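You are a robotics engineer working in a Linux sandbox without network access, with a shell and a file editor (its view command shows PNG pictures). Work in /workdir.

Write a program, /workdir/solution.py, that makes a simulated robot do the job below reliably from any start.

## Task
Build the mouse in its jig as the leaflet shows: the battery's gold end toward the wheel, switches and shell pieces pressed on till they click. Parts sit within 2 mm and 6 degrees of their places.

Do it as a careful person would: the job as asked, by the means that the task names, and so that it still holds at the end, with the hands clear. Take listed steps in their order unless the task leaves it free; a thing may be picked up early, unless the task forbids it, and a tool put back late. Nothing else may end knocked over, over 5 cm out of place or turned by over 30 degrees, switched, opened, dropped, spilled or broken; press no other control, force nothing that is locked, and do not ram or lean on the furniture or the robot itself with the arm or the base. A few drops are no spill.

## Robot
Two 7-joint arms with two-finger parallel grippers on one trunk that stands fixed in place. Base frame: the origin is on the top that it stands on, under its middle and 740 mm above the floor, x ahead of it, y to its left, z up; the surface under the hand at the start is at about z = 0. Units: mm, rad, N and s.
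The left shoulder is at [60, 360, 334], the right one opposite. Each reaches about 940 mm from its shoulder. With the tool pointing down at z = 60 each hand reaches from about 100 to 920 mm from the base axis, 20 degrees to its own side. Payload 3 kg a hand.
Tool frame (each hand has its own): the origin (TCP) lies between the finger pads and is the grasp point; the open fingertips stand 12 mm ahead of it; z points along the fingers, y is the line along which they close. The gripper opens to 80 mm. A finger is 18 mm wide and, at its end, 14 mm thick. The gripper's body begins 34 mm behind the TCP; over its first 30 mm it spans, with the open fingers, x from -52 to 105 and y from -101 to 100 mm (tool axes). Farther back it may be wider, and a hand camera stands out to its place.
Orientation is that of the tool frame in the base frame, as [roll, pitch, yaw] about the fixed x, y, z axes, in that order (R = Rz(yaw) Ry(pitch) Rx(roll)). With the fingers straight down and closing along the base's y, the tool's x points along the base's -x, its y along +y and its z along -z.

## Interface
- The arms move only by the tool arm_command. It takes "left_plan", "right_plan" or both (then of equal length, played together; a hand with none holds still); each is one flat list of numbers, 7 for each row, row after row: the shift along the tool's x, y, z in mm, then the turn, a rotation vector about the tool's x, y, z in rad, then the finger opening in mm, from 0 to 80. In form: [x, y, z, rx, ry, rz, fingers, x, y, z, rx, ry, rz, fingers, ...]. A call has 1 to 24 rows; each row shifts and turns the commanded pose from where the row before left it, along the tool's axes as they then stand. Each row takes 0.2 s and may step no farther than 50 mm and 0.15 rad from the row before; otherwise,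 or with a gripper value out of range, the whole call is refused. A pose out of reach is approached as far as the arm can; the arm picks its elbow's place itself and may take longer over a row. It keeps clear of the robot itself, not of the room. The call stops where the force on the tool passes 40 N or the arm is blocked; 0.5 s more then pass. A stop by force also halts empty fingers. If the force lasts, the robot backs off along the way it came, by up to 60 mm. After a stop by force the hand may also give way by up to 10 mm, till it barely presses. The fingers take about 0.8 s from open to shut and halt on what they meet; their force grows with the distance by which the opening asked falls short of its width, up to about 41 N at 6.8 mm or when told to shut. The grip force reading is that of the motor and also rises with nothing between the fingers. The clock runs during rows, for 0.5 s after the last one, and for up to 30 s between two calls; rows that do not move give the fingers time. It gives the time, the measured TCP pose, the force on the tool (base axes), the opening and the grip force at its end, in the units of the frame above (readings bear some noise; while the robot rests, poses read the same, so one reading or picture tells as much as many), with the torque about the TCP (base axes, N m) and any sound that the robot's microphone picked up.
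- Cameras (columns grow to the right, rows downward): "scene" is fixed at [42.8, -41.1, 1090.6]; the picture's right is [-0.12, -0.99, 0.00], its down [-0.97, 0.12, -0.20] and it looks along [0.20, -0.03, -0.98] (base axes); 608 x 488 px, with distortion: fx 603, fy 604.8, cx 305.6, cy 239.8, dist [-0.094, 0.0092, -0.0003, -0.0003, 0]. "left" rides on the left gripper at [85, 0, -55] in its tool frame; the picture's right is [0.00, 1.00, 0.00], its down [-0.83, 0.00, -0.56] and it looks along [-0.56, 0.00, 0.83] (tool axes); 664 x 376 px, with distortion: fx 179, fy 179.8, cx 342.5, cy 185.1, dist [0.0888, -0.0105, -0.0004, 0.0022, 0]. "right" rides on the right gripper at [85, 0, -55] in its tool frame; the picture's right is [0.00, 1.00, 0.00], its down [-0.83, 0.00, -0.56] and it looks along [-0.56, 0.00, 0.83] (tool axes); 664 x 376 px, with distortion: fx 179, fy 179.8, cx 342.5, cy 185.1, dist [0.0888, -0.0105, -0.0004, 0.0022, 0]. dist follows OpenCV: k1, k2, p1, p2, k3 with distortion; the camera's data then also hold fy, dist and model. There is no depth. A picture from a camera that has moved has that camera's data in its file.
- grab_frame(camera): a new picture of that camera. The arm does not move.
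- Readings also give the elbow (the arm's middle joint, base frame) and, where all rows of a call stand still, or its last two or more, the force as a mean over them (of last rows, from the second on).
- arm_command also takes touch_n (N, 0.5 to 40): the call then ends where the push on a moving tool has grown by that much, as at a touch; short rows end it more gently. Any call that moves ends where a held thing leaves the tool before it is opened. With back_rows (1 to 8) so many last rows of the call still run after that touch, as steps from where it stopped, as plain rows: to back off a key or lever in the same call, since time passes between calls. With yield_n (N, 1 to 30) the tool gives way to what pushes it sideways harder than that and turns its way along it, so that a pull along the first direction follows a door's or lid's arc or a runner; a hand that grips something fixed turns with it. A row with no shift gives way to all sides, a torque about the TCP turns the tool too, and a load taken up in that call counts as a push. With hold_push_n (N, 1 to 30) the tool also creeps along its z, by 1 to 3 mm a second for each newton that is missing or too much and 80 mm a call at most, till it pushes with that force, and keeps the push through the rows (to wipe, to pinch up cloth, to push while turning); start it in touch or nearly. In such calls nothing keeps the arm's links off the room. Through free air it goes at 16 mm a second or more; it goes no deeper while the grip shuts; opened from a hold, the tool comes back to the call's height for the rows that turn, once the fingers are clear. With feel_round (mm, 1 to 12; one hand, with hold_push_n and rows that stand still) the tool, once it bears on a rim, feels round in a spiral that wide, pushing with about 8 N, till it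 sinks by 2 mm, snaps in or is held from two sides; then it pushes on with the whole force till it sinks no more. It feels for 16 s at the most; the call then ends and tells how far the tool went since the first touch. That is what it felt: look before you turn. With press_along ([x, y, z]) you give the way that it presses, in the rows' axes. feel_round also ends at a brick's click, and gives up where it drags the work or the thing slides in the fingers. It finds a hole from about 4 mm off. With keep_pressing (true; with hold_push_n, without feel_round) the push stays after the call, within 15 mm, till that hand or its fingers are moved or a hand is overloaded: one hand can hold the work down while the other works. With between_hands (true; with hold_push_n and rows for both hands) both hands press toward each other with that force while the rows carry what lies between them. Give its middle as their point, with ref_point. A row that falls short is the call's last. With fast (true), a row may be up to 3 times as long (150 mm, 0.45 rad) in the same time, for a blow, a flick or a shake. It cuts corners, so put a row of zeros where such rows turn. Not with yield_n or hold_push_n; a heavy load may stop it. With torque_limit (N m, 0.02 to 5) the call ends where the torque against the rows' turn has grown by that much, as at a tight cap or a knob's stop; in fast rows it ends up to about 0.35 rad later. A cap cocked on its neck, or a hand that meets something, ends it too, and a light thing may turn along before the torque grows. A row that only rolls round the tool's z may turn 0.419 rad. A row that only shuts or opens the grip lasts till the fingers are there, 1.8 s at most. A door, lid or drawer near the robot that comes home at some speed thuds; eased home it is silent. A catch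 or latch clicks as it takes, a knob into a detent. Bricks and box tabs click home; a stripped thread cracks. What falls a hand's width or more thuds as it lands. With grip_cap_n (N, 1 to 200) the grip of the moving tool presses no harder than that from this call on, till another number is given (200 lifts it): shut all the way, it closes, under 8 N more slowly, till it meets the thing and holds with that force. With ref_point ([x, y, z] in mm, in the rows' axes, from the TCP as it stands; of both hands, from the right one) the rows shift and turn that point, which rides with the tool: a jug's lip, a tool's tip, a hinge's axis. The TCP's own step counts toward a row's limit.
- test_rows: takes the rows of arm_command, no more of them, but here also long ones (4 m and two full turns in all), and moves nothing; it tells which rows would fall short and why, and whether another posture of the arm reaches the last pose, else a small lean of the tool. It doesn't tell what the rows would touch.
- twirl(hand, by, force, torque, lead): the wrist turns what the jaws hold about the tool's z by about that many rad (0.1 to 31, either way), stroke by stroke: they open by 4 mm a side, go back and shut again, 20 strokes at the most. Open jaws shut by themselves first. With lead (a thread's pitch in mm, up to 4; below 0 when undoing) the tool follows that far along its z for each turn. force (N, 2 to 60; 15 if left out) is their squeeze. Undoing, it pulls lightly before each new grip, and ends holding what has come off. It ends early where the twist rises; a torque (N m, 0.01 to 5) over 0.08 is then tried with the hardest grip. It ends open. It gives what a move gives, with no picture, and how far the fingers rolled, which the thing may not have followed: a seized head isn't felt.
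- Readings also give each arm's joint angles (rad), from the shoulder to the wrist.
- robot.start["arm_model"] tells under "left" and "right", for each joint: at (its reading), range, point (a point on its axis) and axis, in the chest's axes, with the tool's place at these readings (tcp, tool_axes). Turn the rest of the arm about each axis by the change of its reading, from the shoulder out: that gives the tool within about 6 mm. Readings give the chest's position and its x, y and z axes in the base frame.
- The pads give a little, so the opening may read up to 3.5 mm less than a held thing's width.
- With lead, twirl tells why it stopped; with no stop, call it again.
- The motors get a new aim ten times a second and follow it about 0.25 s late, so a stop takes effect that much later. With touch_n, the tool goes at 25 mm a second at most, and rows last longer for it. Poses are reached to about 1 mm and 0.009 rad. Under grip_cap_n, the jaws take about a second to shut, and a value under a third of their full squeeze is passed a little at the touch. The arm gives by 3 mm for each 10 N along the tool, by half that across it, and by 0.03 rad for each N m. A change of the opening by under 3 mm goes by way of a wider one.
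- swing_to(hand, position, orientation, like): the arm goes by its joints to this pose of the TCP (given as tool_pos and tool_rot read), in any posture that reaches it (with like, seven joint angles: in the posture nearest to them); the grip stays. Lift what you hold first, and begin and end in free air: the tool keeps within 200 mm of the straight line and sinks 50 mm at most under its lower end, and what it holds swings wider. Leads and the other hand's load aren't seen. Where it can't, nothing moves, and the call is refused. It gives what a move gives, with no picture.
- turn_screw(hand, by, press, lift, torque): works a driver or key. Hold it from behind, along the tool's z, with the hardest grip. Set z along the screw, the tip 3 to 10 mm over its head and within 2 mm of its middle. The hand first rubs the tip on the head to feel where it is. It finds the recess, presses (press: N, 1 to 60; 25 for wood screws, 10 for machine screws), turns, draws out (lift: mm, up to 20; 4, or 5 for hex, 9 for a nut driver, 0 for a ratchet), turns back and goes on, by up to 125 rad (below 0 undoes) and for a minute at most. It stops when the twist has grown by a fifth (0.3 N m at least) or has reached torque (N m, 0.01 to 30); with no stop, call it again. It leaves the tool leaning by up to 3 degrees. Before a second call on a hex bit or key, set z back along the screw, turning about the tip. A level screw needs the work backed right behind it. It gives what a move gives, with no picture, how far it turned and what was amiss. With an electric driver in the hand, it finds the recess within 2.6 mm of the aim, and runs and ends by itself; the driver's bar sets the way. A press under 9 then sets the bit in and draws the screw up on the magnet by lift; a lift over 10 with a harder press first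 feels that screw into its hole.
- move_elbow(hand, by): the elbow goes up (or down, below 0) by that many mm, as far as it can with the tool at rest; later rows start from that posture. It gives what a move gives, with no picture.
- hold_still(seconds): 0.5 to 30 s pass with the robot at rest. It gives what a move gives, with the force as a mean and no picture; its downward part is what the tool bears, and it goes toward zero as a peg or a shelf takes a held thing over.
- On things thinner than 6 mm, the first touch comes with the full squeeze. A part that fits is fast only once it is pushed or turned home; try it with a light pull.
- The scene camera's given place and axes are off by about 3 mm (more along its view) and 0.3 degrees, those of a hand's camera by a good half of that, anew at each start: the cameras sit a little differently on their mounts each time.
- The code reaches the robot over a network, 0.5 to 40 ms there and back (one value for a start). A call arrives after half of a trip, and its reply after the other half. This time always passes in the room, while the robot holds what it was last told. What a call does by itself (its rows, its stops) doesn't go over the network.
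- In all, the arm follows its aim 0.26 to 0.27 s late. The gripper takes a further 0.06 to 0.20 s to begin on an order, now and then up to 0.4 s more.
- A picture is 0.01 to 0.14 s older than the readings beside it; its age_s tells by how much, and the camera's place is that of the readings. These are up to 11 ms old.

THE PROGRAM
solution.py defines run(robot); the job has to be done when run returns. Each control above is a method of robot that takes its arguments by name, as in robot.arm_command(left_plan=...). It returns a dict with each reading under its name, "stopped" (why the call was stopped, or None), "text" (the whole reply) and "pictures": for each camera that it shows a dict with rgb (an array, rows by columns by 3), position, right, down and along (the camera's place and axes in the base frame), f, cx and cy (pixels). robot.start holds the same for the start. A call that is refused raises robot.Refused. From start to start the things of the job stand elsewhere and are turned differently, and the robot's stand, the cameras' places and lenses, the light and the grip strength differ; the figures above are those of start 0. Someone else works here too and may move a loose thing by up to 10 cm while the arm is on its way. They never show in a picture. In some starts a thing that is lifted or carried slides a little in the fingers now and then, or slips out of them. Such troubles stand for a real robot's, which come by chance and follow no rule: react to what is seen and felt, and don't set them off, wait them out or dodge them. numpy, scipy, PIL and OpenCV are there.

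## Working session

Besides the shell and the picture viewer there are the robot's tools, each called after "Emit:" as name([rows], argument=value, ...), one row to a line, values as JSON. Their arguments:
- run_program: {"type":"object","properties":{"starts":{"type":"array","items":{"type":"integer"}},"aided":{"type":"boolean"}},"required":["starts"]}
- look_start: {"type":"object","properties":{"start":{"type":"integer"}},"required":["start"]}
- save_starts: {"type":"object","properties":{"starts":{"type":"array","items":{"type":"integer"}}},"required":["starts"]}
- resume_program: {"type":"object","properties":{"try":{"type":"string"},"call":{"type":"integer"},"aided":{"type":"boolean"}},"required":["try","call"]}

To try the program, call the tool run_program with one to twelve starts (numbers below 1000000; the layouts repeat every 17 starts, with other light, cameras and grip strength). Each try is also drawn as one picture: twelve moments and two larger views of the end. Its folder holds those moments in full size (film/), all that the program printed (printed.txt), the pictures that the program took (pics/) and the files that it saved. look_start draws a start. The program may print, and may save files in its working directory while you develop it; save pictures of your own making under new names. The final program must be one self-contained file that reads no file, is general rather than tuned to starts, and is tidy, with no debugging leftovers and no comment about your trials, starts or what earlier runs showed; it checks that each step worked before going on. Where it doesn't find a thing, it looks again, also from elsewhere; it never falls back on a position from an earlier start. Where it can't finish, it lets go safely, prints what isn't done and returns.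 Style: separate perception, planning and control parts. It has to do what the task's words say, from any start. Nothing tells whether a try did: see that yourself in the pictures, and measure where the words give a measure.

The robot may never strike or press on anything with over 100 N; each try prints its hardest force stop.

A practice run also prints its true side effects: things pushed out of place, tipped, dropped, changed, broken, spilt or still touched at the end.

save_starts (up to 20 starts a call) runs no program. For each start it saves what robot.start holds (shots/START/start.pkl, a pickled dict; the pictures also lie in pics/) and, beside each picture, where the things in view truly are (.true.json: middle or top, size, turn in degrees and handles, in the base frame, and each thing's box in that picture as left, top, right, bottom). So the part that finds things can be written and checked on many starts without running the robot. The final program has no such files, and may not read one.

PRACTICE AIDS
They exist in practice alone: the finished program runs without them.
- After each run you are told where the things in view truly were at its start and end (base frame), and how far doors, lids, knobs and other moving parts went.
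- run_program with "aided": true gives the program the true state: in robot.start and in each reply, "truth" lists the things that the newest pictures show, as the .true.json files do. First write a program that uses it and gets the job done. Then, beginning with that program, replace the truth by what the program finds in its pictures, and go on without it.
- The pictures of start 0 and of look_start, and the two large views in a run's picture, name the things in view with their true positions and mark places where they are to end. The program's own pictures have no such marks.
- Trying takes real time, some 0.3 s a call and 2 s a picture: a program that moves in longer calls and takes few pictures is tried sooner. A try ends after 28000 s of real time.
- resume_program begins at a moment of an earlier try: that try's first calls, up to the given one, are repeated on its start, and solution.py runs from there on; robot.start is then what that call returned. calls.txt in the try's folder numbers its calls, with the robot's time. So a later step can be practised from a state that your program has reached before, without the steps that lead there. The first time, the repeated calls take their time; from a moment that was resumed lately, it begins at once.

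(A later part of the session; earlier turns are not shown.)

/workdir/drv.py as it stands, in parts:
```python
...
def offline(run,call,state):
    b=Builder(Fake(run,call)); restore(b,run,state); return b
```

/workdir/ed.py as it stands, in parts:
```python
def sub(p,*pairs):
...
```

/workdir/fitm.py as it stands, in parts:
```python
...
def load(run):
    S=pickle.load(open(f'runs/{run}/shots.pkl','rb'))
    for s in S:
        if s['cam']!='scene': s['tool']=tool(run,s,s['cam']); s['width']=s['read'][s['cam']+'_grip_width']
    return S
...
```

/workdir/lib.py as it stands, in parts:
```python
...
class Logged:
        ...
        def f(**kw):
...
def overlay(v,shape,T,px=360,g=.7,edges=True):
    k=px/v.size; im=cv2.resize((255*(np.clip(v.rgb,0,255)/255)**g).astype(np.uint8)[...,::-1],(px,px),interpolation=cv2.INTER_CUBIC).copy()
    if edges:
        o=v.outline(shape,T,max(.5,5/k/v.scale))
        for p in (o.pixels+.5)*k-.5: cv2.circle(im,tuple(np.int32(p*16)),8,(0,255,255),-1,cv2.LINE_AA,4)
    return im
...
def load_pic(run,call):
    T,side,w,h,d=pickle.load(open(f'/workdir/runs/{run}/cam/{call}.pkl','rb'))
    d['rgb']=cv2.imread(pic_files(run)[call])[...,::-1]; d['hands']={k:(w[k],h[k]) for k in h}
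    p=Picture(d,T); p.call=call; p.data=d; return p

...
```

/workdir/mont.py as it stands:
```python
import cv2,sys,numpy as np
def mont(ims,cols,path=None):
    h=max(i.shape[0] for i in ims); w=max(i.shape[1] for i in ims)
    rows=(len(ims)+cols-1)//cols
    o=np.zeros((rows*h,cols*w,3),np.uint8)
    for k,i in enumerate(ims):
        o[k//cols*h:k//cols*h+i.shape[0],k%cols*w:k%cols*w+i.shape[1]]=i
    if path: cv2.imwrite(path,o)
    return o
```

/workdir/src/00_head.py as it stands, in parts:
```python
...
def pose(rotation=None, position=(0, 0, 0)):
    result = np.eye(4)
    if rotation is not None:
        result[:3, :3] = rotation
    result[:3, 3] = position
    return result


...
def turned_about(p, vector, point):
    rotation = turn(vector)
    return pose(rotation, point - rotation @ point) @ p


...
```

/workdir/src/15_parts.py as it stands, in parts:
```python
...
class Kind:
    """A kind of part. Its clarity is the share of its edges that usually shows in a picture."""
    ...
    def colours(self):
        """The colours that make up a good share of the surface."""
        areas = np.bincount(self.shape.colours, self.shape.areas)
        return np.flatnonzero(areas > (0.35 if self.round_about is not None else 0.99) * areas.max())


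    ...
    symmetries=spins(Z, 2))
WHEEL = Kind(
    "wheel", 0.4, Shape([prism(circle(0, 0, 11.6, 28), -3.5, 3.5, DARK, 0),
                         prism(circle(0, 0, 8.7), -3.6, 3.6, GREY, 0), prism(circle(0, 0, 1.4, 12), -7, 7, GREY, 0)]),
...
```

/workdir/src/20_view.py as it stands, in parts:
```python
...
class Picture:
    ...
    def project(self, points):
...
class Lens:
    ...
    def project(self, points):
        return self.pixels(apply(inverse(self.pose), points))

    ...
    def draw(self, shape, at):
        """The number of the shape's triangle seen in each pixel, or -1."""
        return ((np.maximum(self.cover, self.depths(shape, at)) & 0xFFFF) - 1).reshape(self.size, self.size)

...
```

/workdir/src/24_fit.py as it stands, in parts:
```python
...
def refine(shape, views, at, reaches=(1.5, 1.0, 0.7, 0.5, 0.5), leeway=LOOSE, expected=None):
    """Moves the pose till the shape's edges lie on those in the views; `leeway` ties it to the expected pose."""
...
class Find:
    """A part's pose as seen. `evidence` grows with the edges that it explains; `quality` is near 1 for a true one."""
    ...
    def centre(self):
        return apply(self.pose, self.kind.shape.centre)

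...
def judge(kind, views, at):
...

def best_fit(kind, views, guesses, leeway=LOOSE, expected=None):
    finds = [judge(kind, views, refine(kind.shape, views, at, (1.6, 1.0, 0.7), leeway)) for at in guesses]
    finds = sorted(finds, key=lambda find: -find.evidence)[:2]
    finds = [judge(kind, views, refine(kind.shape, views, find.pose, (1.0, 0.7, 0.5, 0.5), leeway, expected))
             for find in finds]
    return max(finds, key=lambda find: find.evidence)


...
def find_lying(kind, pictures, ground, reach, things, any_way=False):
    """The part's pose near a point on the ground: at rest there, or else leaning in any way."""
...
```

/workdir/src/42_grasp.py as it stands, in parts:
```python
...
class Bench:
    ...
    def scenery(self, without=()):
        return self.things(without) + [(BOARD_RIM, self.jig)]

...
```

```bash
cd /workdir && cat drv.py fv.py ed.py dev_a.py lib.py; ls; ls -d tries/* 2>/dev/null | tail -30
```

```text
"""dev driver"""
from lib import *
import lib, traceback
def restore(b,run,call):
    s=pickle.load(open(f'/workdir/runs/{run}/state_{call}.pkl','rb')); F=lambda k:k and Find(KINDS[k[0]],*k[1:])
    b.bench.set_jig(s['jig']); b.bench.base=s.get('base',s['jig']); b.bench.loose=[F(k) for k in s['loose']]; b.bench.fitted={STEPS[i]:F(k) for i,k in s['fitted'].items()}
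    for a,v in zip(b.arms,s['arms']): a.camera.error,a.camera.bias,a.aim,a.opening=v[:4]; a.held=F(v[4])
    b.scout.last_seen=b.bench.jig[:3,3]
def from_truth(b,truth):
    w=np.array([t for t in truth if 'wheel' in t['name']][0]['centre'])-(5,85,14)
    b.bench.set_jig(pose(MR,w))
    for t in truth:
        if t['name'] in TRUE:
            k=TRUE[t['name']]; c=np.array(t['centre']); up=min(k.rests+k.shape.rests,key=lambda u:abs(u[2]-np.cos(np.radians(t.get('tilt',0))))) if k is not BATTERY else Z
            b.bench.loose.append(Find(k,lying(k,up,0,np.r_[c[:2],b.bench.level(c)]) if k is not WHEEL else b.bench.jig@WHEEL_STAND))
def true_of(b,kind):
    return [(apply(inverse(b.bench.jig),t['centre']).round(1),t['yaw'],t.get('tilt')) for t in lib.LOG.last.get('truth') or [] if TRUE.get(t['name']) is kind]
class Fake:
    Refused=RuntimeError
    def __init__(s,run,call):
        s.start=pickle.load(open(f'/workdir/runs/{run}/start.pkl','rb'))
        L=read_log(run); n0=len(open(f'/workdir/runs/{run}/calls.txt').readlines())-len(L)
        for n,kw,r,t in L[:call-n0]: s.start.update(r)
def offline(run,call,state):
    b=Builder(Fake(run,call)); restore(b,run,state); return b
import sys,glob,cv2
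from mont import mont
run=glob.glob(f'/workdir/runs/{sys.argv[1]}*')[0]; a,b=int(sys.argv[2]),int(sys.argv[3])
T=[]
for f in sorted(glob.glob(run+'/fit/*')):
    if a<=int(f.split('/')[-1][:4])<=b:
        im=cv2.imread(f); T+=[im[:,i:i+300] for i in range(0,im.shape[1],300)]
px=int(sys.argv[4]) if len(sys.argv)>4 else 300
mont([cv2.resize(t,(px,px),interpolation=cv2.INTER_AREA) for t in T],min(len(T),1200//px),'/workdir/v/a.jpg'); print(len(T))
def sub(p,*pairs):
    import glob
    p=p if p.endswith('.py') else glob.glob(f'/workdir/src/{p}*')[0]
    s=open(p).read()
    for a,b in zip(pairs[::2],pairs[1::2]):
        if isinstance(a,tuple):
            i=s.index(a[0]); j=s.index(a[1],i) if a[1] else len(s); s=s[:i]+b+s[j:]
        else:
            assert a in s,(p,a); s=s.replace(a,b)
    open(p,'w').write(s)
import sys; sys.path.insert(0,'/workdir')
from drv import *
def run(robot):
    out=sys.stdout; sys.stdout=open('out.txt','w',1)
    try: lib.run(Logged(robot))
    except Exception: traceback.print_exc(file=sys.stdout)
    print(lib.LOG.n,clock()); sys.stdout=out
    L=open('out.txt').readlines(); print(''.join([l[:110].rstrip()+'\n' for l in L if l.startswith('!!')][-12:]+L[-2:]))
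"""dev: loads all src parts into one namespace"""
import os
for _v in('OMP_NUM_THREADS','OPENBLAS_NUM_THREADS'): os.environ[_v]='1'
import glob as _g, pickle, time, sys
for _f in sorted(_g.glob('/workdir/src/*.py')):
    exec(compile(open(_f).read(),_f,'exec'),globals())
np.set_printoptions(precision=2,suppress=True,linewidth=170)
from mont import mont
MR=turn(-Z*np.pi/2)
LOG=None
class Logged:
    """wraps the robot, logs all calls"""
    def __init__(s,robot):
        global LOG; LOG=s
        s._r=robot; s.start=robot.start; s.Refused=robot.Refused; s.n=0; s.truth={}; s.f=open('log.pkl','wb'); s.t0=time.time(); s.fits=0
        pickle.dump({k:v for k,v in s.start.items() if k!='pictures'},open('start.pkl','wb'))
    setbacks=0
    def setback(s):
        s.setbacks+=1
        if s.setbacks>13: raise KeyError("dev setbacks")
        return ''
    def __getattr__(s,name):
        def f(**kw):
            t=time.time()
            if s.n>1400 or t-s.t0>7000: raise KeyError("dev limit")
            try: r=getattr(s._r,name)(**kw)
            except s.Refused as e:
                print('  REFUSED',s.n,name,*[np.array(kw[k]) for k in('hand','position') if k in kw]); raise
            s.n+=1
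            pickle.dump((name,kw,{k:v for k,v in r.items() if k!='pictures'},time.time()-t),s.f); s.f.flush()
            s.last=r
            return r
        return f
def read_log(run):
    f=open(f'/workdir/runs/{run}/log.pkl','rb'); o=[]
    try:
        while 1: o.append(pickle.load(f))
    except EOFError: return o
def overlay(v,shape,T,px=360,g=.7,edges=True):
    k=px/v.size; im=cv2.resize((255*(np.clip(v.rgb,0,255)/255)**g).astype(np.uint8)[...,::-1],(px,px),interpolation=cv2.INTER_CUBIC).copy()
    if edges:
        o=v.outline(shape,T,max(.5,5/k/v.scale))
        for p in (o.pixels+.5)*k-.5: cv2.circle(im,tuple(np.int32(p*16)),8,(0,255,255),-1,cv2.LINE_AA,4)
    return im
def make_arms(robot):
    rd=dict(robot.start)
    room=Room([np.array(rd['arm_model'][h]['point'][0])+rd['chest position'] for h in('left','right')])
    L,R=[Arm(robot,h,rd,room,Ear()) for h in('left','right')]; L.other=R; R.other=L
    return L,R,room
TRUE={'sensor lens':LENS,'mouse circuit board':CIRCUIT,'red microswitch':SWITCH,'scroll wheel':WHEEL,'mouse battery':BATTERY,'steel weight':WEIGHT,'orange speed key':KEY,'nose strip':NOSE,'left mouse button':LEFT_BUTTON,'right mouse button':RIGHT_BUTTON,'teal palm cover':COVER}
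def pstr(T): return f'{T[:3,3].round(2)} {np.degrees(turn_vector(T[:3,:3])).round(1)}'
def dstr(a,b,p=np.zeros(3)): return f'{(apply(a,p)-apply(b,p)).round(2)} {np.degrees(difference(a,b)[1]).round(1)}'
def pack(p):
    q=Picture.__new__(Picture); q.__dict__.update(p.__dict__); q.rgb=cv2.imencode('.png',p.rgb.astype(np.uint8))[1]; q.open=None; return q
def unpack(q):
    q.rgb=cv2.imdecode(q.rgb,1).astype(np.float32); q.open=np.ones(q.rgb.shape[:2],np.float32); return q
_best_fit=best_fit; _views_of=views_of; LASTV=None; TAG=['']
def views_of(*a,**k):
    global LASTV; LASTV=(a,k); return _views_of(*a,**k)
def best_fit(kind,views,*a,**k):
    f=_best_fit(kind,views,*a,**k); f.views=None
    if kind is BASE: return f
    global TILES
    TILES=[overlay(v,kind.shape,f.pose,300) for v in views]
    cv2.putText(TILES[0],f'{LOG.n if LOG else 0} {TAG[0]} {kind.name} e{f.evidence:.0f} q{f.quality:.2f}',(2,14),0,.45,(255,255,255))
    if LOG:
        LOG.fits+=1; os.makedirs('fit',exist_ok=True); mont(TILES,len(TILES),f'fit/{LOG.n:04d}_{LOG.fits:03d}.jpg')
    return f
_picture=HandCamera.picture
def _pic(self,data):
    p=_picture(self,data); p.call=data.get('call')
    if LOG and p.call:
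        os.makedirs('cam',exist_ok=True); pickle.dump((p.pose,data['side'],data['widths'],{k:v[1] for k,v in data['hands'].items()},{k:v for k,v in data.items() if k not in('rgb','hands')}),open(f'cam/{p.call}.pkl','wb'))
    return p
HandCamera.picture=_pic
_shot=Arm.shot
def _sh(self):
    d=_shot(self); d.update(call=LOG.n,side=self.side,widths={a.side:a.width for a in(self,self.other)}); return d
Arm.shot=_sh
@functools.cache
def pic_files(run):
    calls=[int(l.split()[0]) for l in open(f'/workdir/runs/{run}/calls.txt') if 'grab_frame' in l]
    files=sorted((f for f in _g.glob(f'/workdir/runs/{run}/pics/*.png') if '/000_' not in f),key=lambda f:int(f.split('/')[-1].split('_')[0]))
    return dict(zip(calls[::-1],files[::-1]))
def load_pic(run,call):
    T,side,w,h,d=pickle.load(open(f'/workdir/runs/{run}/cam/{call}.pkl','rb'))
    d['rgb']=cv2.imread(pic_files(run)[call])[...,::-1]; d['hands']={k:(w[k],h[k]) for k in h}
    p=Picture(d,T); p.call=call; p.data=d; return p

def dump(b):
    K=lambda f:f and (KINDS.index(f.kind),f.pose,f.evidence,f.quality,f.sure)
    pickle.dump(dict(jig=b.bench.jig,base=b.bench.base,loose=[K(f) for f in b.bench.loose],fitted={STEPS.index(s):K(f) for s,f in b.bench.fitted.items()},arms=[(a.camera.error,a.camera.bias,a.aim,a.opening,K(a.held)) for a in b.arms]),open(f'state_{LOG.n}.pkl','wb')); return ''
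def clock(): return f'[{time.time()-LOG.t0:.0f}s cpu {time.process_time():.0f}s {__import__("resource").getrusage(0).ru_maxrss>>10}M]'

def truly(f):
    T=[t for t in LOG.last.get('truth') or [] if TRUE.get(t['name']) is f.kind]
    if not T: return ''
    t=min(T,key=lambda t:np.linalg.norm(t['centre']-f.centre)); return f"true {(t['centre']-f.centre).round(1)} yaw {t['yaw']} tilt {t.get('tilt')}"
__pycache__
avg.py
build.py
cam.py
db.pkl
dev.py
dev_a.py
dev_b.py
dev_c.py
dev_d.py
drv.py
e.py
ed.py
final.py
fitm.py
fs.py
fv.py
hs.py
lg.py
lib.py
lint.py
mdl.py
mont.py
ot.sh
pics
pp.py
qs.py
runs
shots
solution.py
src
src_bak41
src_old1
src_old2
st.py
start0
sv.py
t.py
t1.py
t10.py
t11.py
t12.py
t13.py
t14.py
t15.py
t16.py
t17.py
t18.py
t19.py
t2.py
t20.py
t21.py
t22.py
t23.py
t24.py
t25.py
t26.py
t27.py
t28.py
t3.py
t30.py
t31.py
t32.py
t4.py
t5.py
t6.py
t7.py
t8.py
t9.py
truth.py
v
vw.py
wrap.py
```

```bash
cd /workdir && sed -n 288,334p src/44_plan.py; cat ot.sh; ./ot.sh 041_start132 240 420 | cut -c1-190 | head -90
```

```text
    def makeshift_pick(self, find):
        """Any way to get hold of a part that lies awkwardly, good enough to carry it to a free spot."""
        skin = apply(find.pose, find.kind.shape.skin)
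        tools = self.leaning_tools((*find.centre[:2], skin[:, 2].max() + 8), 12000)
        tools = tools[self.bench.ground_gap(apply_each(tools, BODY_MARKS)).min(1) > -0.5 * find.kind.shape.radius]
        if not len(tools):
            return None
        tools = self.random.choice(tools, 40000)
        spots = self.random.uniform((-8, 0, 5), (8, 0, 11), (len(tools), 3))
        tools[:, :3, 3] = self.random.choice(skin, len(tools)) - np.einsum("nij,nj->ni", tools[:, :3, :3], spots)
        tools = tools[apply_each(tools, FINGER_MARKS)[..., 2].min(1) > skin[:, 2].min() - 1]
        options = self.bred(functools.partial(makeshift_grasps, find), tools)
        free, openings, costs = self.pick_options(options, [])
        best = cheapest([pick for arm in self.arms for pick in self.picks(arm, find, options[free], openings, costs)])
        return best and replace(best, makeshift=True)

    def raking(self, find):
        """How to set a finger behind a part that cannot be grasped, and the stroke that pushes it toward more room."""
        rake = Rake(find, self.bench)
        if not len(rake.ways):
            return None
        tools = self.leaning_tools(find.centre * (1, 1, 0), 30000)
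        starts = self.random.normal(find.centre * (1, 1, 0) - 25 * self.random.choice(rake.ways, len(tools)), (4, 4, 0))
        options = self.bred(rake.options_at, shifted(tools, starts - rake.tips(tools)))
        free, openings, costs = self.pick_options(options, [])
        options = options[free]
        strokes = STROKE * rake.ways[rake.way_of(options.poses)]
        for share in (0.3, 0.6, 1.0):
            costs += 0.3 * self.bench.crowding(shifted(options.poses, share * strokes), openings, [find])
        best = cheapest([pick for arm in self.arms for pick in self.picks(arm, find, options, openings, costs)])
        return best and (best, strokes[best.number])

    def takings(self, giver, grasp, width, step):
        """The grasps with which the other hand can take a held part over and then seat it."""
        seats, twins = self.seat_grasps(step)[giver.other], np.array(step.kind.symmetries)
        seats = seats[least(seats.costs, max(8, 130 // len(twins)))]
        poses = (twins[:, None] @ seats.poses).reshape(-1, 4, 4)
        return beside(grasp, width, Grasps(poses, np.tile(seats.widths, len(twins)), np.tile(seats.costs, len(twins))))

    def relays(self, giver, grasp, width, step):
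        """The grasps with which the other hand can take a held part over and hand it back ready to be seated."""
        relays = beside(grasp, width, grasps_of(step.kind))
        relays = relays[least(relays.costs, 80)]
        relays.costs += [self.takings(giver.other, *hold, step).costs.min(initial=np.inf)
                         for hold in zip(relays.poses, relays.widths)]
        return relays

#!/bin/bash
# ot.sh RUN from to : lines of out.txt between step headers with call numbers in [from,to)
awk -v a=$2 -v b=$3 '/^[0-9]+ /{n=$1} n>=a && n<b' runs/$1/out.txt | sed "/^Traceback/,\$d" | grep -v REFUSED | sed -E 's/\[[0-9]+s cpu [0-9]+s\]//; s/ +/ /g; s/\[ /[/g; s/ \]/]/g; s/array//g' | cut -c1-170
276 switch [504s cpu 113s 640M]
 again 0.55 0.14 cost 2.4
 grasp left [-0.64 0.21 0.26] [0.2 0.1 0.2] width 12.9 of 13.4 [0.7 0.8 0.2] 0.3
!! 286 it slipped out of the fingers 
287 switch [520s cpu 117s 640M]
 board 289 [0. 0.18 -0.] [0. 0. 0.2] 1.69
 examined 296 [110. -39. 4.] 73 2 False ('switch', ([110. , -39.1, 2.7]), 0.93)
 again 0.85 0.05 cost 1.8
 grasp left [-1.36 -0.55 -0.34] [0. 0.1 0.] width 12.3 of 12.7 [0.3 -0.2 -0.4] 0.8
 laid 308 [360. 136. 15.] [0.28 1.28 -1.38] [0. -0.2 0.1] [-1. 0.01 0.04]
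 examined 315 [360. 136. 15.] 105 2 False ('switch', ([359.2, 136.3, 14.8]), 1.03)
 again 0.92 0.03 cost 7.5
 grasp right [0.39 0.18 0.19] [0. -0. 0.] width 12.2 of 12.7 [-0.4 0.8 -0.4] 1.1
 held 1 [-0.32 -0.04 -0.5] [-0.4 0.2 0.2] 33 1.0 12.1
 held 2 [0.34 -0.06 -1.23] [-0.3 -1. 0.4] 31 0.9 12.1
 grasp left [-0.06 0.98 -1.08] [-0.1 0.2 -0.2] width 11.9 of 12.7 [-0.3 -0.2 0.1] 0
 held 3 [-0.41 -0.03 -0.44] [-0.2 -5.3 -0.2] 32 1.06 11.8
 hover 354 left [7.68 0.04 16.68] [-0.4 -174.7 0.3]
 held 1 [0.24 -0.13 0.29] [0. -0. -0.] 29 0.76 11.8
 poke [0.76 0.1 0.35] 1 0 11.8
 push [-0.8 -0.76 0.25] [0.1 0.1 0.4] {'snaps': 1, 'pops': 0}
 base 366 [0.02 -1.05 -0.03] [-0. 0. -0.] 1.59 placed [0.58 -0.36 0.62] [-0.2 0.4 0.2] 0.83 true [0.5 -0.6 -1.1] yaw 90.0 tilt 180
 press switch 370 [-0.22 -0.31 -0.18] [-0. -0. 0.1] {'snaps': 1, 'pops': 0} [18.35 36.89 32.2] [0. 0. -1.]
 base 376 [0.11 -1.12 -0.03] [-0. 0. 0.1] 1.58 placed [0.44 -0.26 0.6] [-0.1 0.3 0.1] 0.8 true [0.5 0.3 -1.] yaw 90.0 tilt 180
 press switch 380 [0.23 -0.28 -0.58] [0. -0. -0.] {'snaps': 1, 'pops': 0} [18.35 36.88 32.2] [0. 0. -1.]
 base 386 [0.27 -0.92 -0.04] [-0. 0. 0.2] 1.6 placed [0.27 -0.27 0.56] [-0.1 0.2 0.1] 0.84 true [0.3 0.1 -1.] yaw 90.0 tilt 180
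!! 386 it does not sit in its place 
387 switch [680s cpu 134s 640M]
 board 389 [0.02 0.2 0.] [-0. 0. 0.] 1.68
 again 0.68 0.04 cost 3.4
 grasp left [0.22 0.14 -0.01] [-0.1 0.1 -0.1] width 11.7 of 12.7 [0.4 -0.7 -0.2] 0
 held 1 [0.24 -0.07 0.34] [-0. -0.1 0.] 27 0.84 11.7
 hover 400 left [5.33 0. 16.19] [-0. 179.8 0.]
 held 1 [0.23 -0.11 0.31] [0. 0.1 -0.] 26 0.8 11.7
 poke [0.68 0.34 0.35] 1 0 11.7
 push [1.34 -0.58 0.05] [0.1 0.1 -0.] {'snaps': 1, 'pops': 0}
 base 412 [-0.16 -0.51 -0.04] [-0. -0. 1.] 1.56 placed [0.7 0.4 0.48] [-0.1 0.5 0.1] 0.83 true [0. -0.4 -0.9] yaw 90.0 tilt 180
 press switch 416 [1.03 -0.86 -0.47] [-0. 0.1 -0.2] {'snaps': 1, 'pops': 0} [18.35 36.77 32.2] [0. 0. -1.]
 base 422 [-0.23 -0.81 -0.04] [-0. -0. 1.3] 1.59 placed [0.58 0.25 0.56] [-0. 0.2 0.] 0.85 true [0.4 0.2 -1.] yaw 91.0 tilt 180
 press switch 426 [0.17 0.26 -0.27] [0.1 -0. 0.1] {'snaps': 1, 'pops': 0} [18.35 36.73 32.2] [0. 0. -1.]
 base 432 [0.13 -0.74 -0.04] [-0. -0. 1.4] 1.59 placed [0.21 0.23 0.49] [-0.2 0.3 0.2] 0.83 true [0.3 0.2 -0.9] yaw 91.0 tilt 180
!! 432 it does not sit in its place 
```

```bash
cd /workdir && cat > t33.py <<'EOF'
from drv import *
run='041_start132'
import glob
print(sorted(int(f.split('/')[-1][:-4]) for f in glob.glob(f'runs/{run}/cam/*.pkl') if 270<int(f.split('/')[-1][:-4])<370))
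EOF
python t33.py; python fv.py 041_start132 296 366 300
```

```text
[273, 276, 280, 289, 291, 293, 296, 299, 312, 315, 319, 326, 330, 331, 338, 343, 350, 355, 363, 366]
25
```

View /workdir/v/a.jpg

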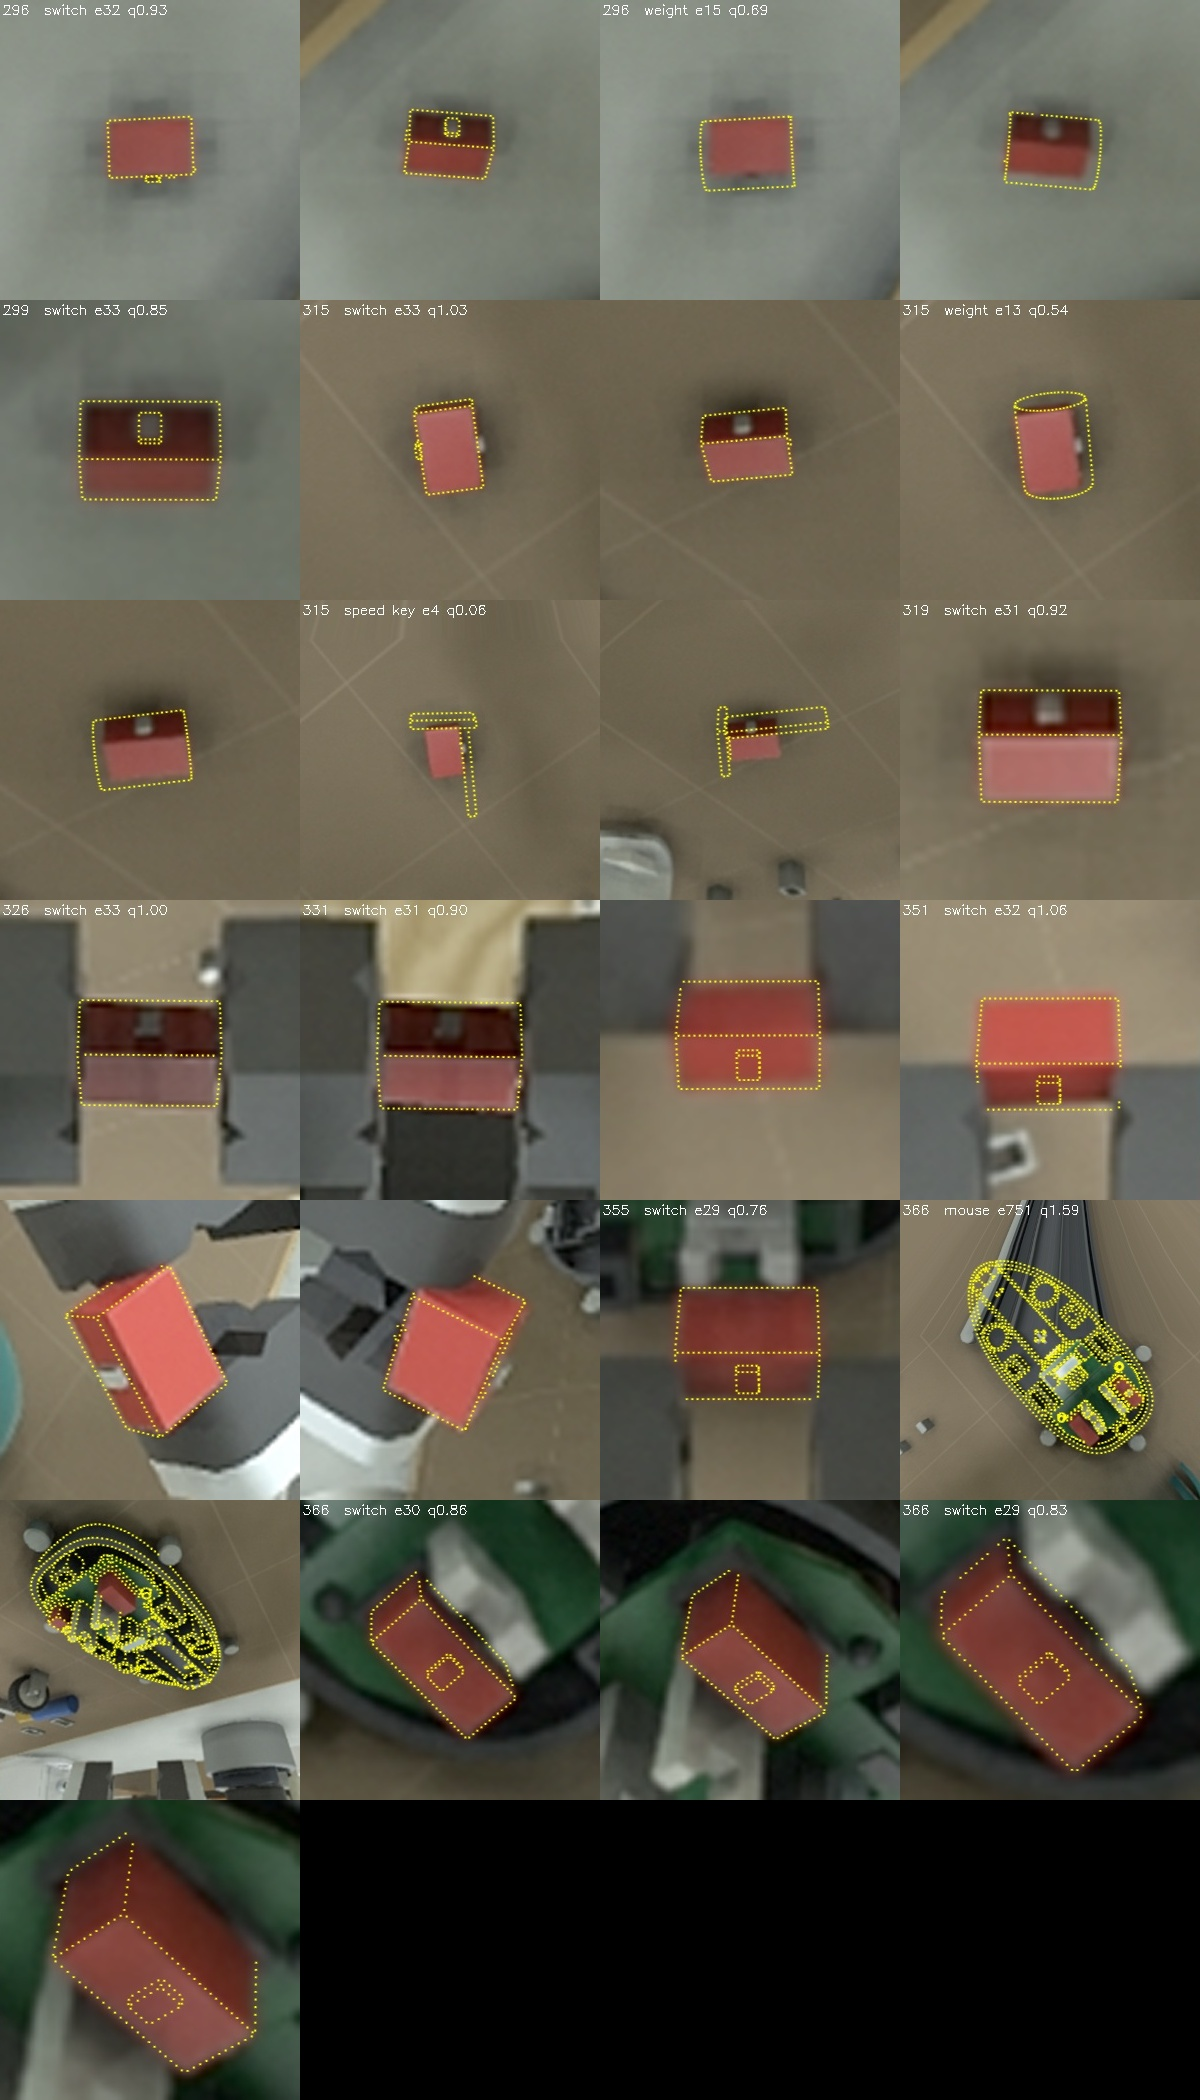

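```bash
cd /workdir && cat > e.py <<'EOF'
from ed import sub
sub('15','''WHEEL = Kind(
''','''UPENDED = turned_about(np.eye(4), np.pi * Y, 4.35 * Z)
WHEEL = Kind(
''')
sub('24','''def best_fit(kind, views, guesses, leeway=LOOSE, expected=None):
''','''def plunger_evidence(view, at):
    """Above zero where a switch's top face is paler at its plunger's place, below zero where it is evenly red."""
    shape, redness = SWITCH.shape, view.tone[..., 1]
    faces, upended = (view.draw(shape, p) for p in (at, at @ UPENDED))
    top = cv2.erode(np.uint8(np.r_[shape.normals[:, 2], 0][upended] < -0.9) & (view.seen > 0), np.ones((3, 3))) > 0
    plunger = shape.colours[faces] == CREAM
    if not (top & ~plunger).any():
        return 0.0
    shares = redness[top & plunger] / max(np.median(redness[top & ~plunger]), 0.2)
    return (0.8 - np.clip(shares, 0.3, 1)).sum() / view.scale ** 2


def right_way_up(views, at):
    """A switch's pose, turned over if its plunger shows on the other side."""
    odds = sum(plunger_evidence(view, at) - plunger_evidence(view, at @ UPENDED) for view in views)
    print('   plunger', round(odds, 2))
    return at if odds > -0.3 else at @ UPENDED


def best_fit(kind, views, guesses, leeway=LOOSE, expected=None):
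''','''    return max(finds, key=lambda find: find.evidence)
''','''    best = max(finds, key=lambda find: find.evidence)
    return judge(kind, views, right_way_up(views, best.pose)) if kind is SWITCH else best
''')
EOF
python e.py; cat > t33.py <<'EOF'
from drv import *
import glob, io, contextlib
lib.LOG=None
out=[]
for run in sorted(glob.glob('runs/04[01]*')+glob.glob('runs/03[789]*')):
    run=run[5:]
    sts=sorted(int(f.split('_')[-1][:-4]) for f in glob.glob(f'runs/{run}/state_*.pkl'))
    cams=sorted(int(f.split('/')[-1][:-4]) for f in glob.glob(f'runs/{run}/cam/*.pkl'))
    for a,b in zip(sts,sts[1:]):
        s=pickle.load(open(f'runs/{run}/state_{a}.pkl','rb'))
        if len(s['fitted'])>7: break
        F=lambda k:Find(KINDS[k[0]],*k[1:])
        all_=[F(k) for k in s['loose']+list(s['fitted'].values())]
        for c in [c for c in cams if a<c<=b][::3]:
            try: p=load_pic(run,c)
            except Exception as e: continue
            for f in all_:
                if f.kind is not SWITCH: continue
                d=np.linalg.norm(f.centre-p.pose[:3,3]); px=p.project(f.centre)
                if d>190 or not (20<px[0]<640 and 20<px[1]<356): continue
                things=[(BASE.shape,s['base'])]+[(g.kind.shape,g.pose) for g in all_ if g is not f]
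                v=lib._views_of([p],f.centre,14,None,things)
                at=refine(SWITCH.shape,v,f.pose,leeway=LOOSE/5); q=judge(SWITCH,v,at).quality
                if q<0.4: continue
                e=plunger_evidence(v[0],at),plunger_evidence(v[0],at@UPENDED)
                out.append((e[0]-e[1],d,q,run,c,overlay(v[0],SWITCH.shape,at,150)))
out.sort(key=lambda o:o[0])
print(len(out),np.percentile([o[0] for o in out],[0,1,5,25,50,75,100]))
for o in out[:16]: print(np.round(o[:3],2),o[3:5])
mont([o[5] for o in out[:16]],8,'v/a.jpg')
EOF
time python t33.py
```

```text
235 [-1.39 -1.35 -1.14  1.67  2.4   2.79  3.25]
[ -1.39 101.63   0.82] ('041_start132', 465)
[ -1.38 101.48   0.81] ('041_start132', 696)
[ -1.36 101.17   0.85] ('041_start132', 649)
[ -1.35 101.64   0.81] ('041_start132', 419)
[ -1.32 135.69   0.91] ('041_start132', 573)
[ -1.32 135.82   0.9 ] ('041_start132', 527)
[ -1.29 101.01   0.8 ] ('041_start132', 557)
[ -1.25 101.93   0.84] ('041_start132', 511)
[-1.19 86.38  0.75] ('041_start132', 710)
[ -1.17 101.97   0.78] ('041_start132', 603)
[-1.17 87.34  0.76] ('041_start132', 570)
[-1.14 86.52  0.85] ('041_start132', 432)
[ -1.13 135.85   0.89] ('041_start132', 481)
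[ -1.12 135.66   0.88] ('041_start132', 665)
[ -1.1  136.07   0.84] ('041_start132', 435)
[ -1.1  135.62   0.89] ('041_start132', 389)
real	0m9.741s
user	0m8.910s
sys	0m0.157s
```

View /workdir/v/a.jpg

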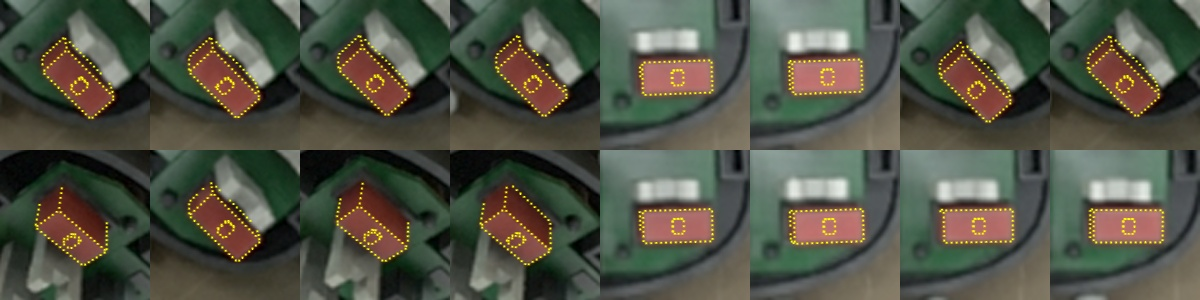

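```bash
cd /workdir && sed -i 's/^out.sort/out=[o for o in out if "132" not in o[3]]; out.sort/' t33.py && cat >> t33.py <<'EOF'
run='041_start132'
b=offline(run,300,287)
for cs,g in (((293,296),(110,-39,0)),((312,315),(360,136,12))):
    f=find_lying(SWITCH,[load_pic(run,c) for c in cs],np.array(g,float),12,b.bench.scenery()); print(f.pose[:3,2],f.quality)
EOF
python t33.py; ./ot.sh 041_start127 300 700 | head -70
```

```text
183 [-0.7  -0.02  0.92  1.84  2.42  2.79  3.13]
[-0.7  72.01  0.68] ('039_start110', 339)
[-0.12 77.1   0.57] ('039_start110', 339)
[  0.   162.79   0.52] ('038_start99', 376)
[  0.   178.06   0.43] ('038_start99', 376)
[  0.   133.14   0.43] ('039_start102', 297)
[  0.32 133.81   0.71] ('039_start102', 203)
[  0.5  109.2    0.49] ('038_start108', 282)
[  0.86 149.37   0.49] ('039_start102', 239)
[  0.88 148.41   0.41] ('041_start109', 366)
[ 0.92 89.94  0.49] ('041_start111', 229)
[  0.94 132.7    0.62] ('041_start119', 259)
[  1.04 129.5    0.74] ('041_start109', 446)
[  1.09 134.97   0.64] ('038_start108', 322)
[  1.23 146.21   0.5 ] ('041_start111', 235)
[  1.24 131.64   0.63] ('041_start109', 446)
[  1.27 177.71   0.75] ('041_start127', 368)
   plunger 2.39
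[ 0.54 -0.84  0.04] 0.940685489609236
   plunger 2.93
[ 0.87 -0.5   0.02] 0.9429438242209003
308 battery [565s cpu 120s 404M]
 again 0.88 0.45 cost 2.8
 grasp left [-0.04 -0.01 0.09] [0.2 0.1 0.] width 12.7 of 14.0 [-0.4 -0.5 0.1] 0
 held 1 [0.16 -0.06 0.31] [0. -0.4 0.2] 91 0.85 12.7
 hover 321 left [0. 0.17 9.69] [126.7 126.7 -1.3]
 held 1 [0.38 -0.02 0.09] [0. -1.4 0.4] 89 0.81 12.7
 poke [-0.37 -0.54 4.05] 2 0 12.7
 tuck [-0.6 -1.25 -0.25] [0.6 0.9 -0.7]
 base 333 [-0.25 -0.83 -0.05] [0. -0. 0.5] 1.48 placed [-0.29 -0.05 -0.01] [0. 0. -0.2] 0.96 true [-0.5 -0.3 -0.5] yaw -90.0 tilt 79
 still wheel 1.13 [-0.45 -0.12 0.14] [-0.1 -0. 0.4]
 still battery 0.95 [0.02 -0.02 0.03] [0. -0. -0.]
333 weight [594s cpu 124s 404M]
 again 0.86 0.04 cost 0.9
 grasp left [0.67 0.16 2.] [-0.2 0. -0.1] width 14.9 of 11.0 [0.7 1. 3.4] 0
 laid 345 [441. 15. 24.] [0.69 0.37 3.92] [-0.1 0. -0.] [0.08 -0.01 1.]
 examined 352 [441. 15. 24.] 878 2 False ('left button', ([448.2, 1.5, 20.4]), 0.96)
 examined 352 [441. 15. 24.] 63 2 False ('weight', ([440.8, 21.4, 17.4]), 0.76)
 again 0.21 0.06 cost 1.1
!! 357 it is no longer where it was seen 
357 weight [653s cpu 142s 409M]
 board 359 [0.14 0.16 0.] [0. 0. 0.3] 1.59
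 review 365 [1.26 -1.62 -0.04] [-4. -1.7 19.2] 0.67
 again 0.14 0.11 cost 1.9
!! 369 it is no longer where it was seen 
369 weight [678s cpu 150s 415M]
 board 371 [0.1 0.05 -0.] [-0. -0. 0.1] 1.56
 review 377 [0.42 -1.1 0.2] [1.8 1. -9.1] 0.76
 again 0.83 0.14 cost 3.2
 grasp left [-0.28 -0.17 -0.24] [0.2 -0.1 0.1] width 9.6 of 10.9 [-0.3 0.2 -0.6] 0
 held 1 [-0.08 -0.15 -0.08] [0.1 0.1 -0.] 21 1.03 9.6
 hover 397 left [-0.26 0.01 14.76] [0. 179.6 0.]
 held 1 [0.05 -0.19 0.12] [-0.1 0. 0.] 23 1.1 9.6
 poke [-0.18 -0.19 2.29] 2 0 9.6
 base 409 [-0.28 -0.69 -0.05] [0. -0. 0.7] 1.6 placed [-0. 0.61 0.09] [-0.2 -1.5 -0.] 1.31 true [-0.7 0. 0.8] yaw -2.0 tilt 0
 still wheel 0.97 [-0.46 -0.22 0.21] [0.1 0.1 -2.2]
 still weight 1.31 [0. -0. -0.01] [-0. 0. -0.]
409 weight [764s cpu 180s 415M]
 examined 420 [444. -28. 17.] 108 2 False ('left button', ([447.8, -4.4, 19.5]), 0.73)
 examined 445 [160. -36. 4.] 8 2 False None
 !! the left arm finds no free way [[1.72 -0.17 0.49 2.86 -0.08 1.09 -1.64]]
 examined 477 [201. -30. 16.] 21 2 False None
 examined 505 [157. -4. 4.] 12 2 False None
 examined 511 [189. -67. 16.] 8 2 False None
 in mouse 541 [19. -28. 9.] 0.53 0.35
 in mouse 541 [14. -26. 25.] 0.35 0.16
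 in mouse 541 [17. -23. 11.] 0.56 0.28
 in mouse 541 [10. -11. 22.] 0.45 0.19
 in mouse 541 [19. -2. 11.] 0.63 0.31
 in mouse 541 [9. -2. 22.] 0.55 0.06
 in mouse 541 [1. -49. 10.] 0.8 0.5
 in mouse 541 [-4. -63. 31.] 0.53 0.06
 in mouse 541 [1. -49. 10.] 0.77 0.44
 in mouse 541 [10. -30. 23.] 0.37 0.06
 in mouse 541 [21. 15. 10.] 0.78 0.58
 in mouse 541 [25. 19. 20.] 0.55 0.08
 in mouse 541 [-14. -20. 16.] 0.59 0.3
 in mouse 541 [-3. -9. 25.] 0.61 0.19
 in mouse 541 [11. -4. 16.] 0.45 0.4
 in mouse 541 [8. -2. 20.] 0.57 0.13
 in mouse 541 [26. 31. 17.] 0.49 0.02
 in mouse 541 [26. 32. 18.] 0.5 0.05
 in mouse 541 [-10. 12. 14.] 0.51 0.27
 in mouse 541 [-3. 7. 23.] 0.6 0.38
 in mouse 541 [-16. -27. 11.] 0.63 0.54
 in mouse 541 [-15. -26. 20.] 0.53 0.25
 in mouse 541 [-17. -23. 10.] 1.1 1.28
 in mouse 541 [-19. -10. 18.] 0.54 0.24
 in mouse 541 [-20. -2. 9.] 0.66 0.5
 in mouse 541 [-16. -5. 21.] 0.59 0.41
 in mouse 541 [-4. 51. 10.] 0.66 0.43
```

```bash
cd /workdir && cat t31.py t9.py; python t31.py 041_start127 weight 0 | head -40; python t31.py 041_start127 'left mouse' 0 | head -20; ./ot.sh 039_start110 300 345 | head -20; python - <<'EOF'
from drv import *
b=offline('041_start127',333,333)
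for f in b.bench.loose: print(f.kind.name,f.centre.round(1),f.pose[:3,2],f.sure)
print(b.bench.jig)
b=offline('041_start127',409,409)
for f in b.bench.loose: print(f.kind.name,f.centre.round(1),f.pose[:3,2],f.sure)
EOF
```

```text
from drv import *
L=read_log(sys.argv[1]); last=None
for i,(n,kw,r,t) in enumerate(L,1):
    for x in r.get('truth') or []:
        if sys.argv[2] in x['name']:
            c=(tuple(x['centre']),x['yaw'],x.get('tilt'))
            if c!=last and i>int(sys.argv[3]): print(i,c)
            last=c
from drv import *
import glob
run=sys.argv[1]; a,b=map(int,sys.argv[2:4])
C=sorted(int(f.split('/')[-1][:-4]) for f in glob.glob(f'runs/{run}/cam/*')); T=[]
for c in [c for c in C if a<=c<=b]:
    p=load_pic(run,c); im=np.uint8(p.rgb[:330,30:630,::-1]).copy(); cv2.putText(im,f"{c} {p.data['side']}",(3,15),0,.5,(0,0,255)); T.append(im)
mont(T[:6],2,'v/a.jpg')
1 ((424.0, -217.0, 19.0), -85.0, 0)
1 ((245.0, -168.0, 19.0), 66.0, 0)
2 ((424.0, -217.0, 19.0), -85.0, 0)
2 ((245.0, -168.0, 19.0), 66.0, 0)
3 ((424.0, -217.0, 19.0), -85.0, 0)
3 ((245.0, -168.0, 19.0), 66.0, 0)
4 ((424.0, -217.0, 19.0), -85.0, 0)
4 ((245.0, -168.0, 19.0), 66.0, 0)
5 ((424.0, -217.0, 19.0), -85.0, 0)
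5 ((245.0, -168.0, 19.0), 66.0, 0)
6 ((424.0, -217.0, 19.0), -85.0, 0)
6 ((245.0, -168.0, 19.0), 66.0, 0)
7 ((424.0, -217.0, 19.0), -85.0, 0)
7 ((245.0, -168.0, 19.0), 66.0, 0)
8 ((424.0, -217.0, 19.0), -85.0, 0)
8 ((245.0, -168.0, 19.0), 66.0, 0)
9 ((424.0, -217.0, 19.0), -85.0, 0)
9 ((245.0, -168.0, 19.0), 66.0, 0)
10 ((424.0, -217.0, 19.0), -85.0, 0)
10 ((245.0, -168.0, 19.0), 66.0, 0)
11 ((424.0, -217.0, 19.0), -85.0, 0)
11 ((245.0, -168.0, 19.0), 66.0, 0)
12 ((424.0, -217.0, 19.0), -85.0, 0)
12 ((245.0, -168.0, 19.0), 66.0, 0)
13 ((424.0, -217.0, 19.0), -85.0, 0)
13 ((245.0, -168.0, 19.0), 66.0, 0)
14 ((424.0, -217.0, 19.0), -85.0, 0)
14 ((245.0, -168.0, 19.0), 66.0, 0)
15 ((424.0, -217.0, 19.0), -85.0, 0)
15 ((245.0, -168.0, 19.0), 66.0, 0)
16 ((424.0, -217.0, 19.0), -85.0, 0)
16 ((245.0, -168.0, 19.0), 66.0, 0)
17 ((424.0, -217.0, 19.0), -85.0, 0)
17 ((245.0, -168.0, 19.0), 66.0, 0)
18 ((424.0, -217.0, 19.0), -85.0, 0)
18 ((245.0, -168.0, 19.0), 66.0, 0)
19 ((424.0, -217.0, 19.0), -85.0, 0)
19 ((245.0, -168.0, 19.0), 66.0, 0)
20 ((424.0, -217.0, 19.0), -85.0, 0)
20 ((245.0, -168.0, 19.0), 66.0, 0)
1 ((420.0, -237.0, 21.0), 36.0, 97)
340 ((420.0, -237.0, 21.0), 53.0, 103)
341 ((422.0, -235.0, 21.0), 53.0, 101)
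342 ((399.0, -231.0, 94.0), 44.0, 93)
343 ((449.0, 0.0, 92.0), -7.0, 86)
344 ((449.0, -1.0, 31.0), -10.0, 86)
345 ((449.0, 0.0, 23.0), 4.0, 87)
346 ((448.0, 1.0, 21.0), 88.0, 103)
383 ((449.0, -6.0, 21.0), 63.0, 93)
310 weight [1324s cpu 317s 1068M]
 review 315 [0.13 -0.02 -0.05] [0. 0.1 -0.] 1.1
 again 1.11 0.25 cost 5.0
 grasp left [-0.21 -0.31 -0.26] [0.2 0.1 0.1] width 9.7 of 10.9 [0.3 0.7 -0.2] 0
 held 1 [-0.06 -0.21 -0.03] [-0.3 -0.2 -0.2] 19 0.9 9.7
 hover 326 left [4.61 7.98 10.7] [76.4 -132.3 20.5]
 held 1 [-0.05 0.02 -0.04] [0.2 -0.2 0.1] 22 1.04 9.7
 poke [0.25 -0.07 3.55] 2 0 9.7
 poke [-1.14 0.16 2.95] 2 0 9.8
 base 339 [-0.25 -0.97 -0.04] [0. -0. -0.8] 1.63 placed [-0.45 0.13 0.16] [-0.2 3.9 -0.] 1.23 true [0.1 -0.2 0.7] yaw 81.0 tilt 0
 still wheel 1.08 [-0.32 0.6 0.31] [0. 0. -1.1]
 still battery 0.98 [0.55 0.19 -0.16] [0. 0.1 -0.2]
 still weight 0.99 [-0.29 0.16 0.1] [0. 0. -0.]
 still weight 1.24 [-0.07 -0.01 -0.03] [-0. 0.3 0.]
339 speed key [1396s cpu 325s 1068M]
 again 0.81 0.44 cost 15.4
 grasp left [-0.74 -0.34 0.05] [-0. 0. 0.] width 1.2 of 2.1 [-0.5 -0.3 0.7] 1.0
 held 3 [-0.11 0.04 0.37] [-0. 0.2 -0.4] 53 0.99 1.2
 laid 367 [440. 15. 16.] [0.06 0.3 -0.87] [-0. 0.1 0.] [-1. 0.01 0.06]
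 examined 374 [440. 15. 16.] 141 2 False ('speed key', ([439.9, 15.6, 15.8]), 1.04)
palm cover [184.3 -10.2  21.8] [-0.43 -0.05  0.9 ] True
right button [ 325.7 -108.2   20.3] [ 0.94  0.19 -0.3 ] False
speed key [ 237.3 -310.3   15.7] [ 0.97 -0.24  0.07] True
left button [ 421.1 -235.9   18.9] [ 0.13  0.96 -0.24] False
nose strip [ 376.6 -298.7   15.9] [-0.74  0.67  0.  ] True
weight [ 245.  -168.3   18.5] [0.02 0.03 1.  ] True
weight [ 424.1 -217.    18.5] [0.02 0.02 1.  ] True
[[ -0.     1.    -0.   299.93]
 [ -1.    -0.     0.   -35.03]
 [  0.     0.     1.    12.01]
 [  0.     0.     0.     1.  ]]
palm cover [184.3 -10.2  21.8] [-0.43 -0.05  0.9 ] True
right button [ 325.7 -108.2   20.3] [ 0.94  0.19 -0.3 ] False
speed key [ 237.3 -310.3   15.7] [ 0.97 -0.24  0.07] True
left button [ 421.1 -235.9   18.9] [ 0.13  0.96 -0.24] False
nose strip [ 376.6 -298.7   15.9] [-0.74  0.67  0.  ] True
left button [448.2   1.5  20.4] [-0.49  0.84 -0.22] TrueTraceback (most recent call last):
  File "/workdir/t31.py", line 7, in <module>
    if c!=last and i>int(sys.argv[3]): print(i,c)
                                       ~~~~~^^^^^
BrokenPipeError: [Errno 32] Broken pipe
```

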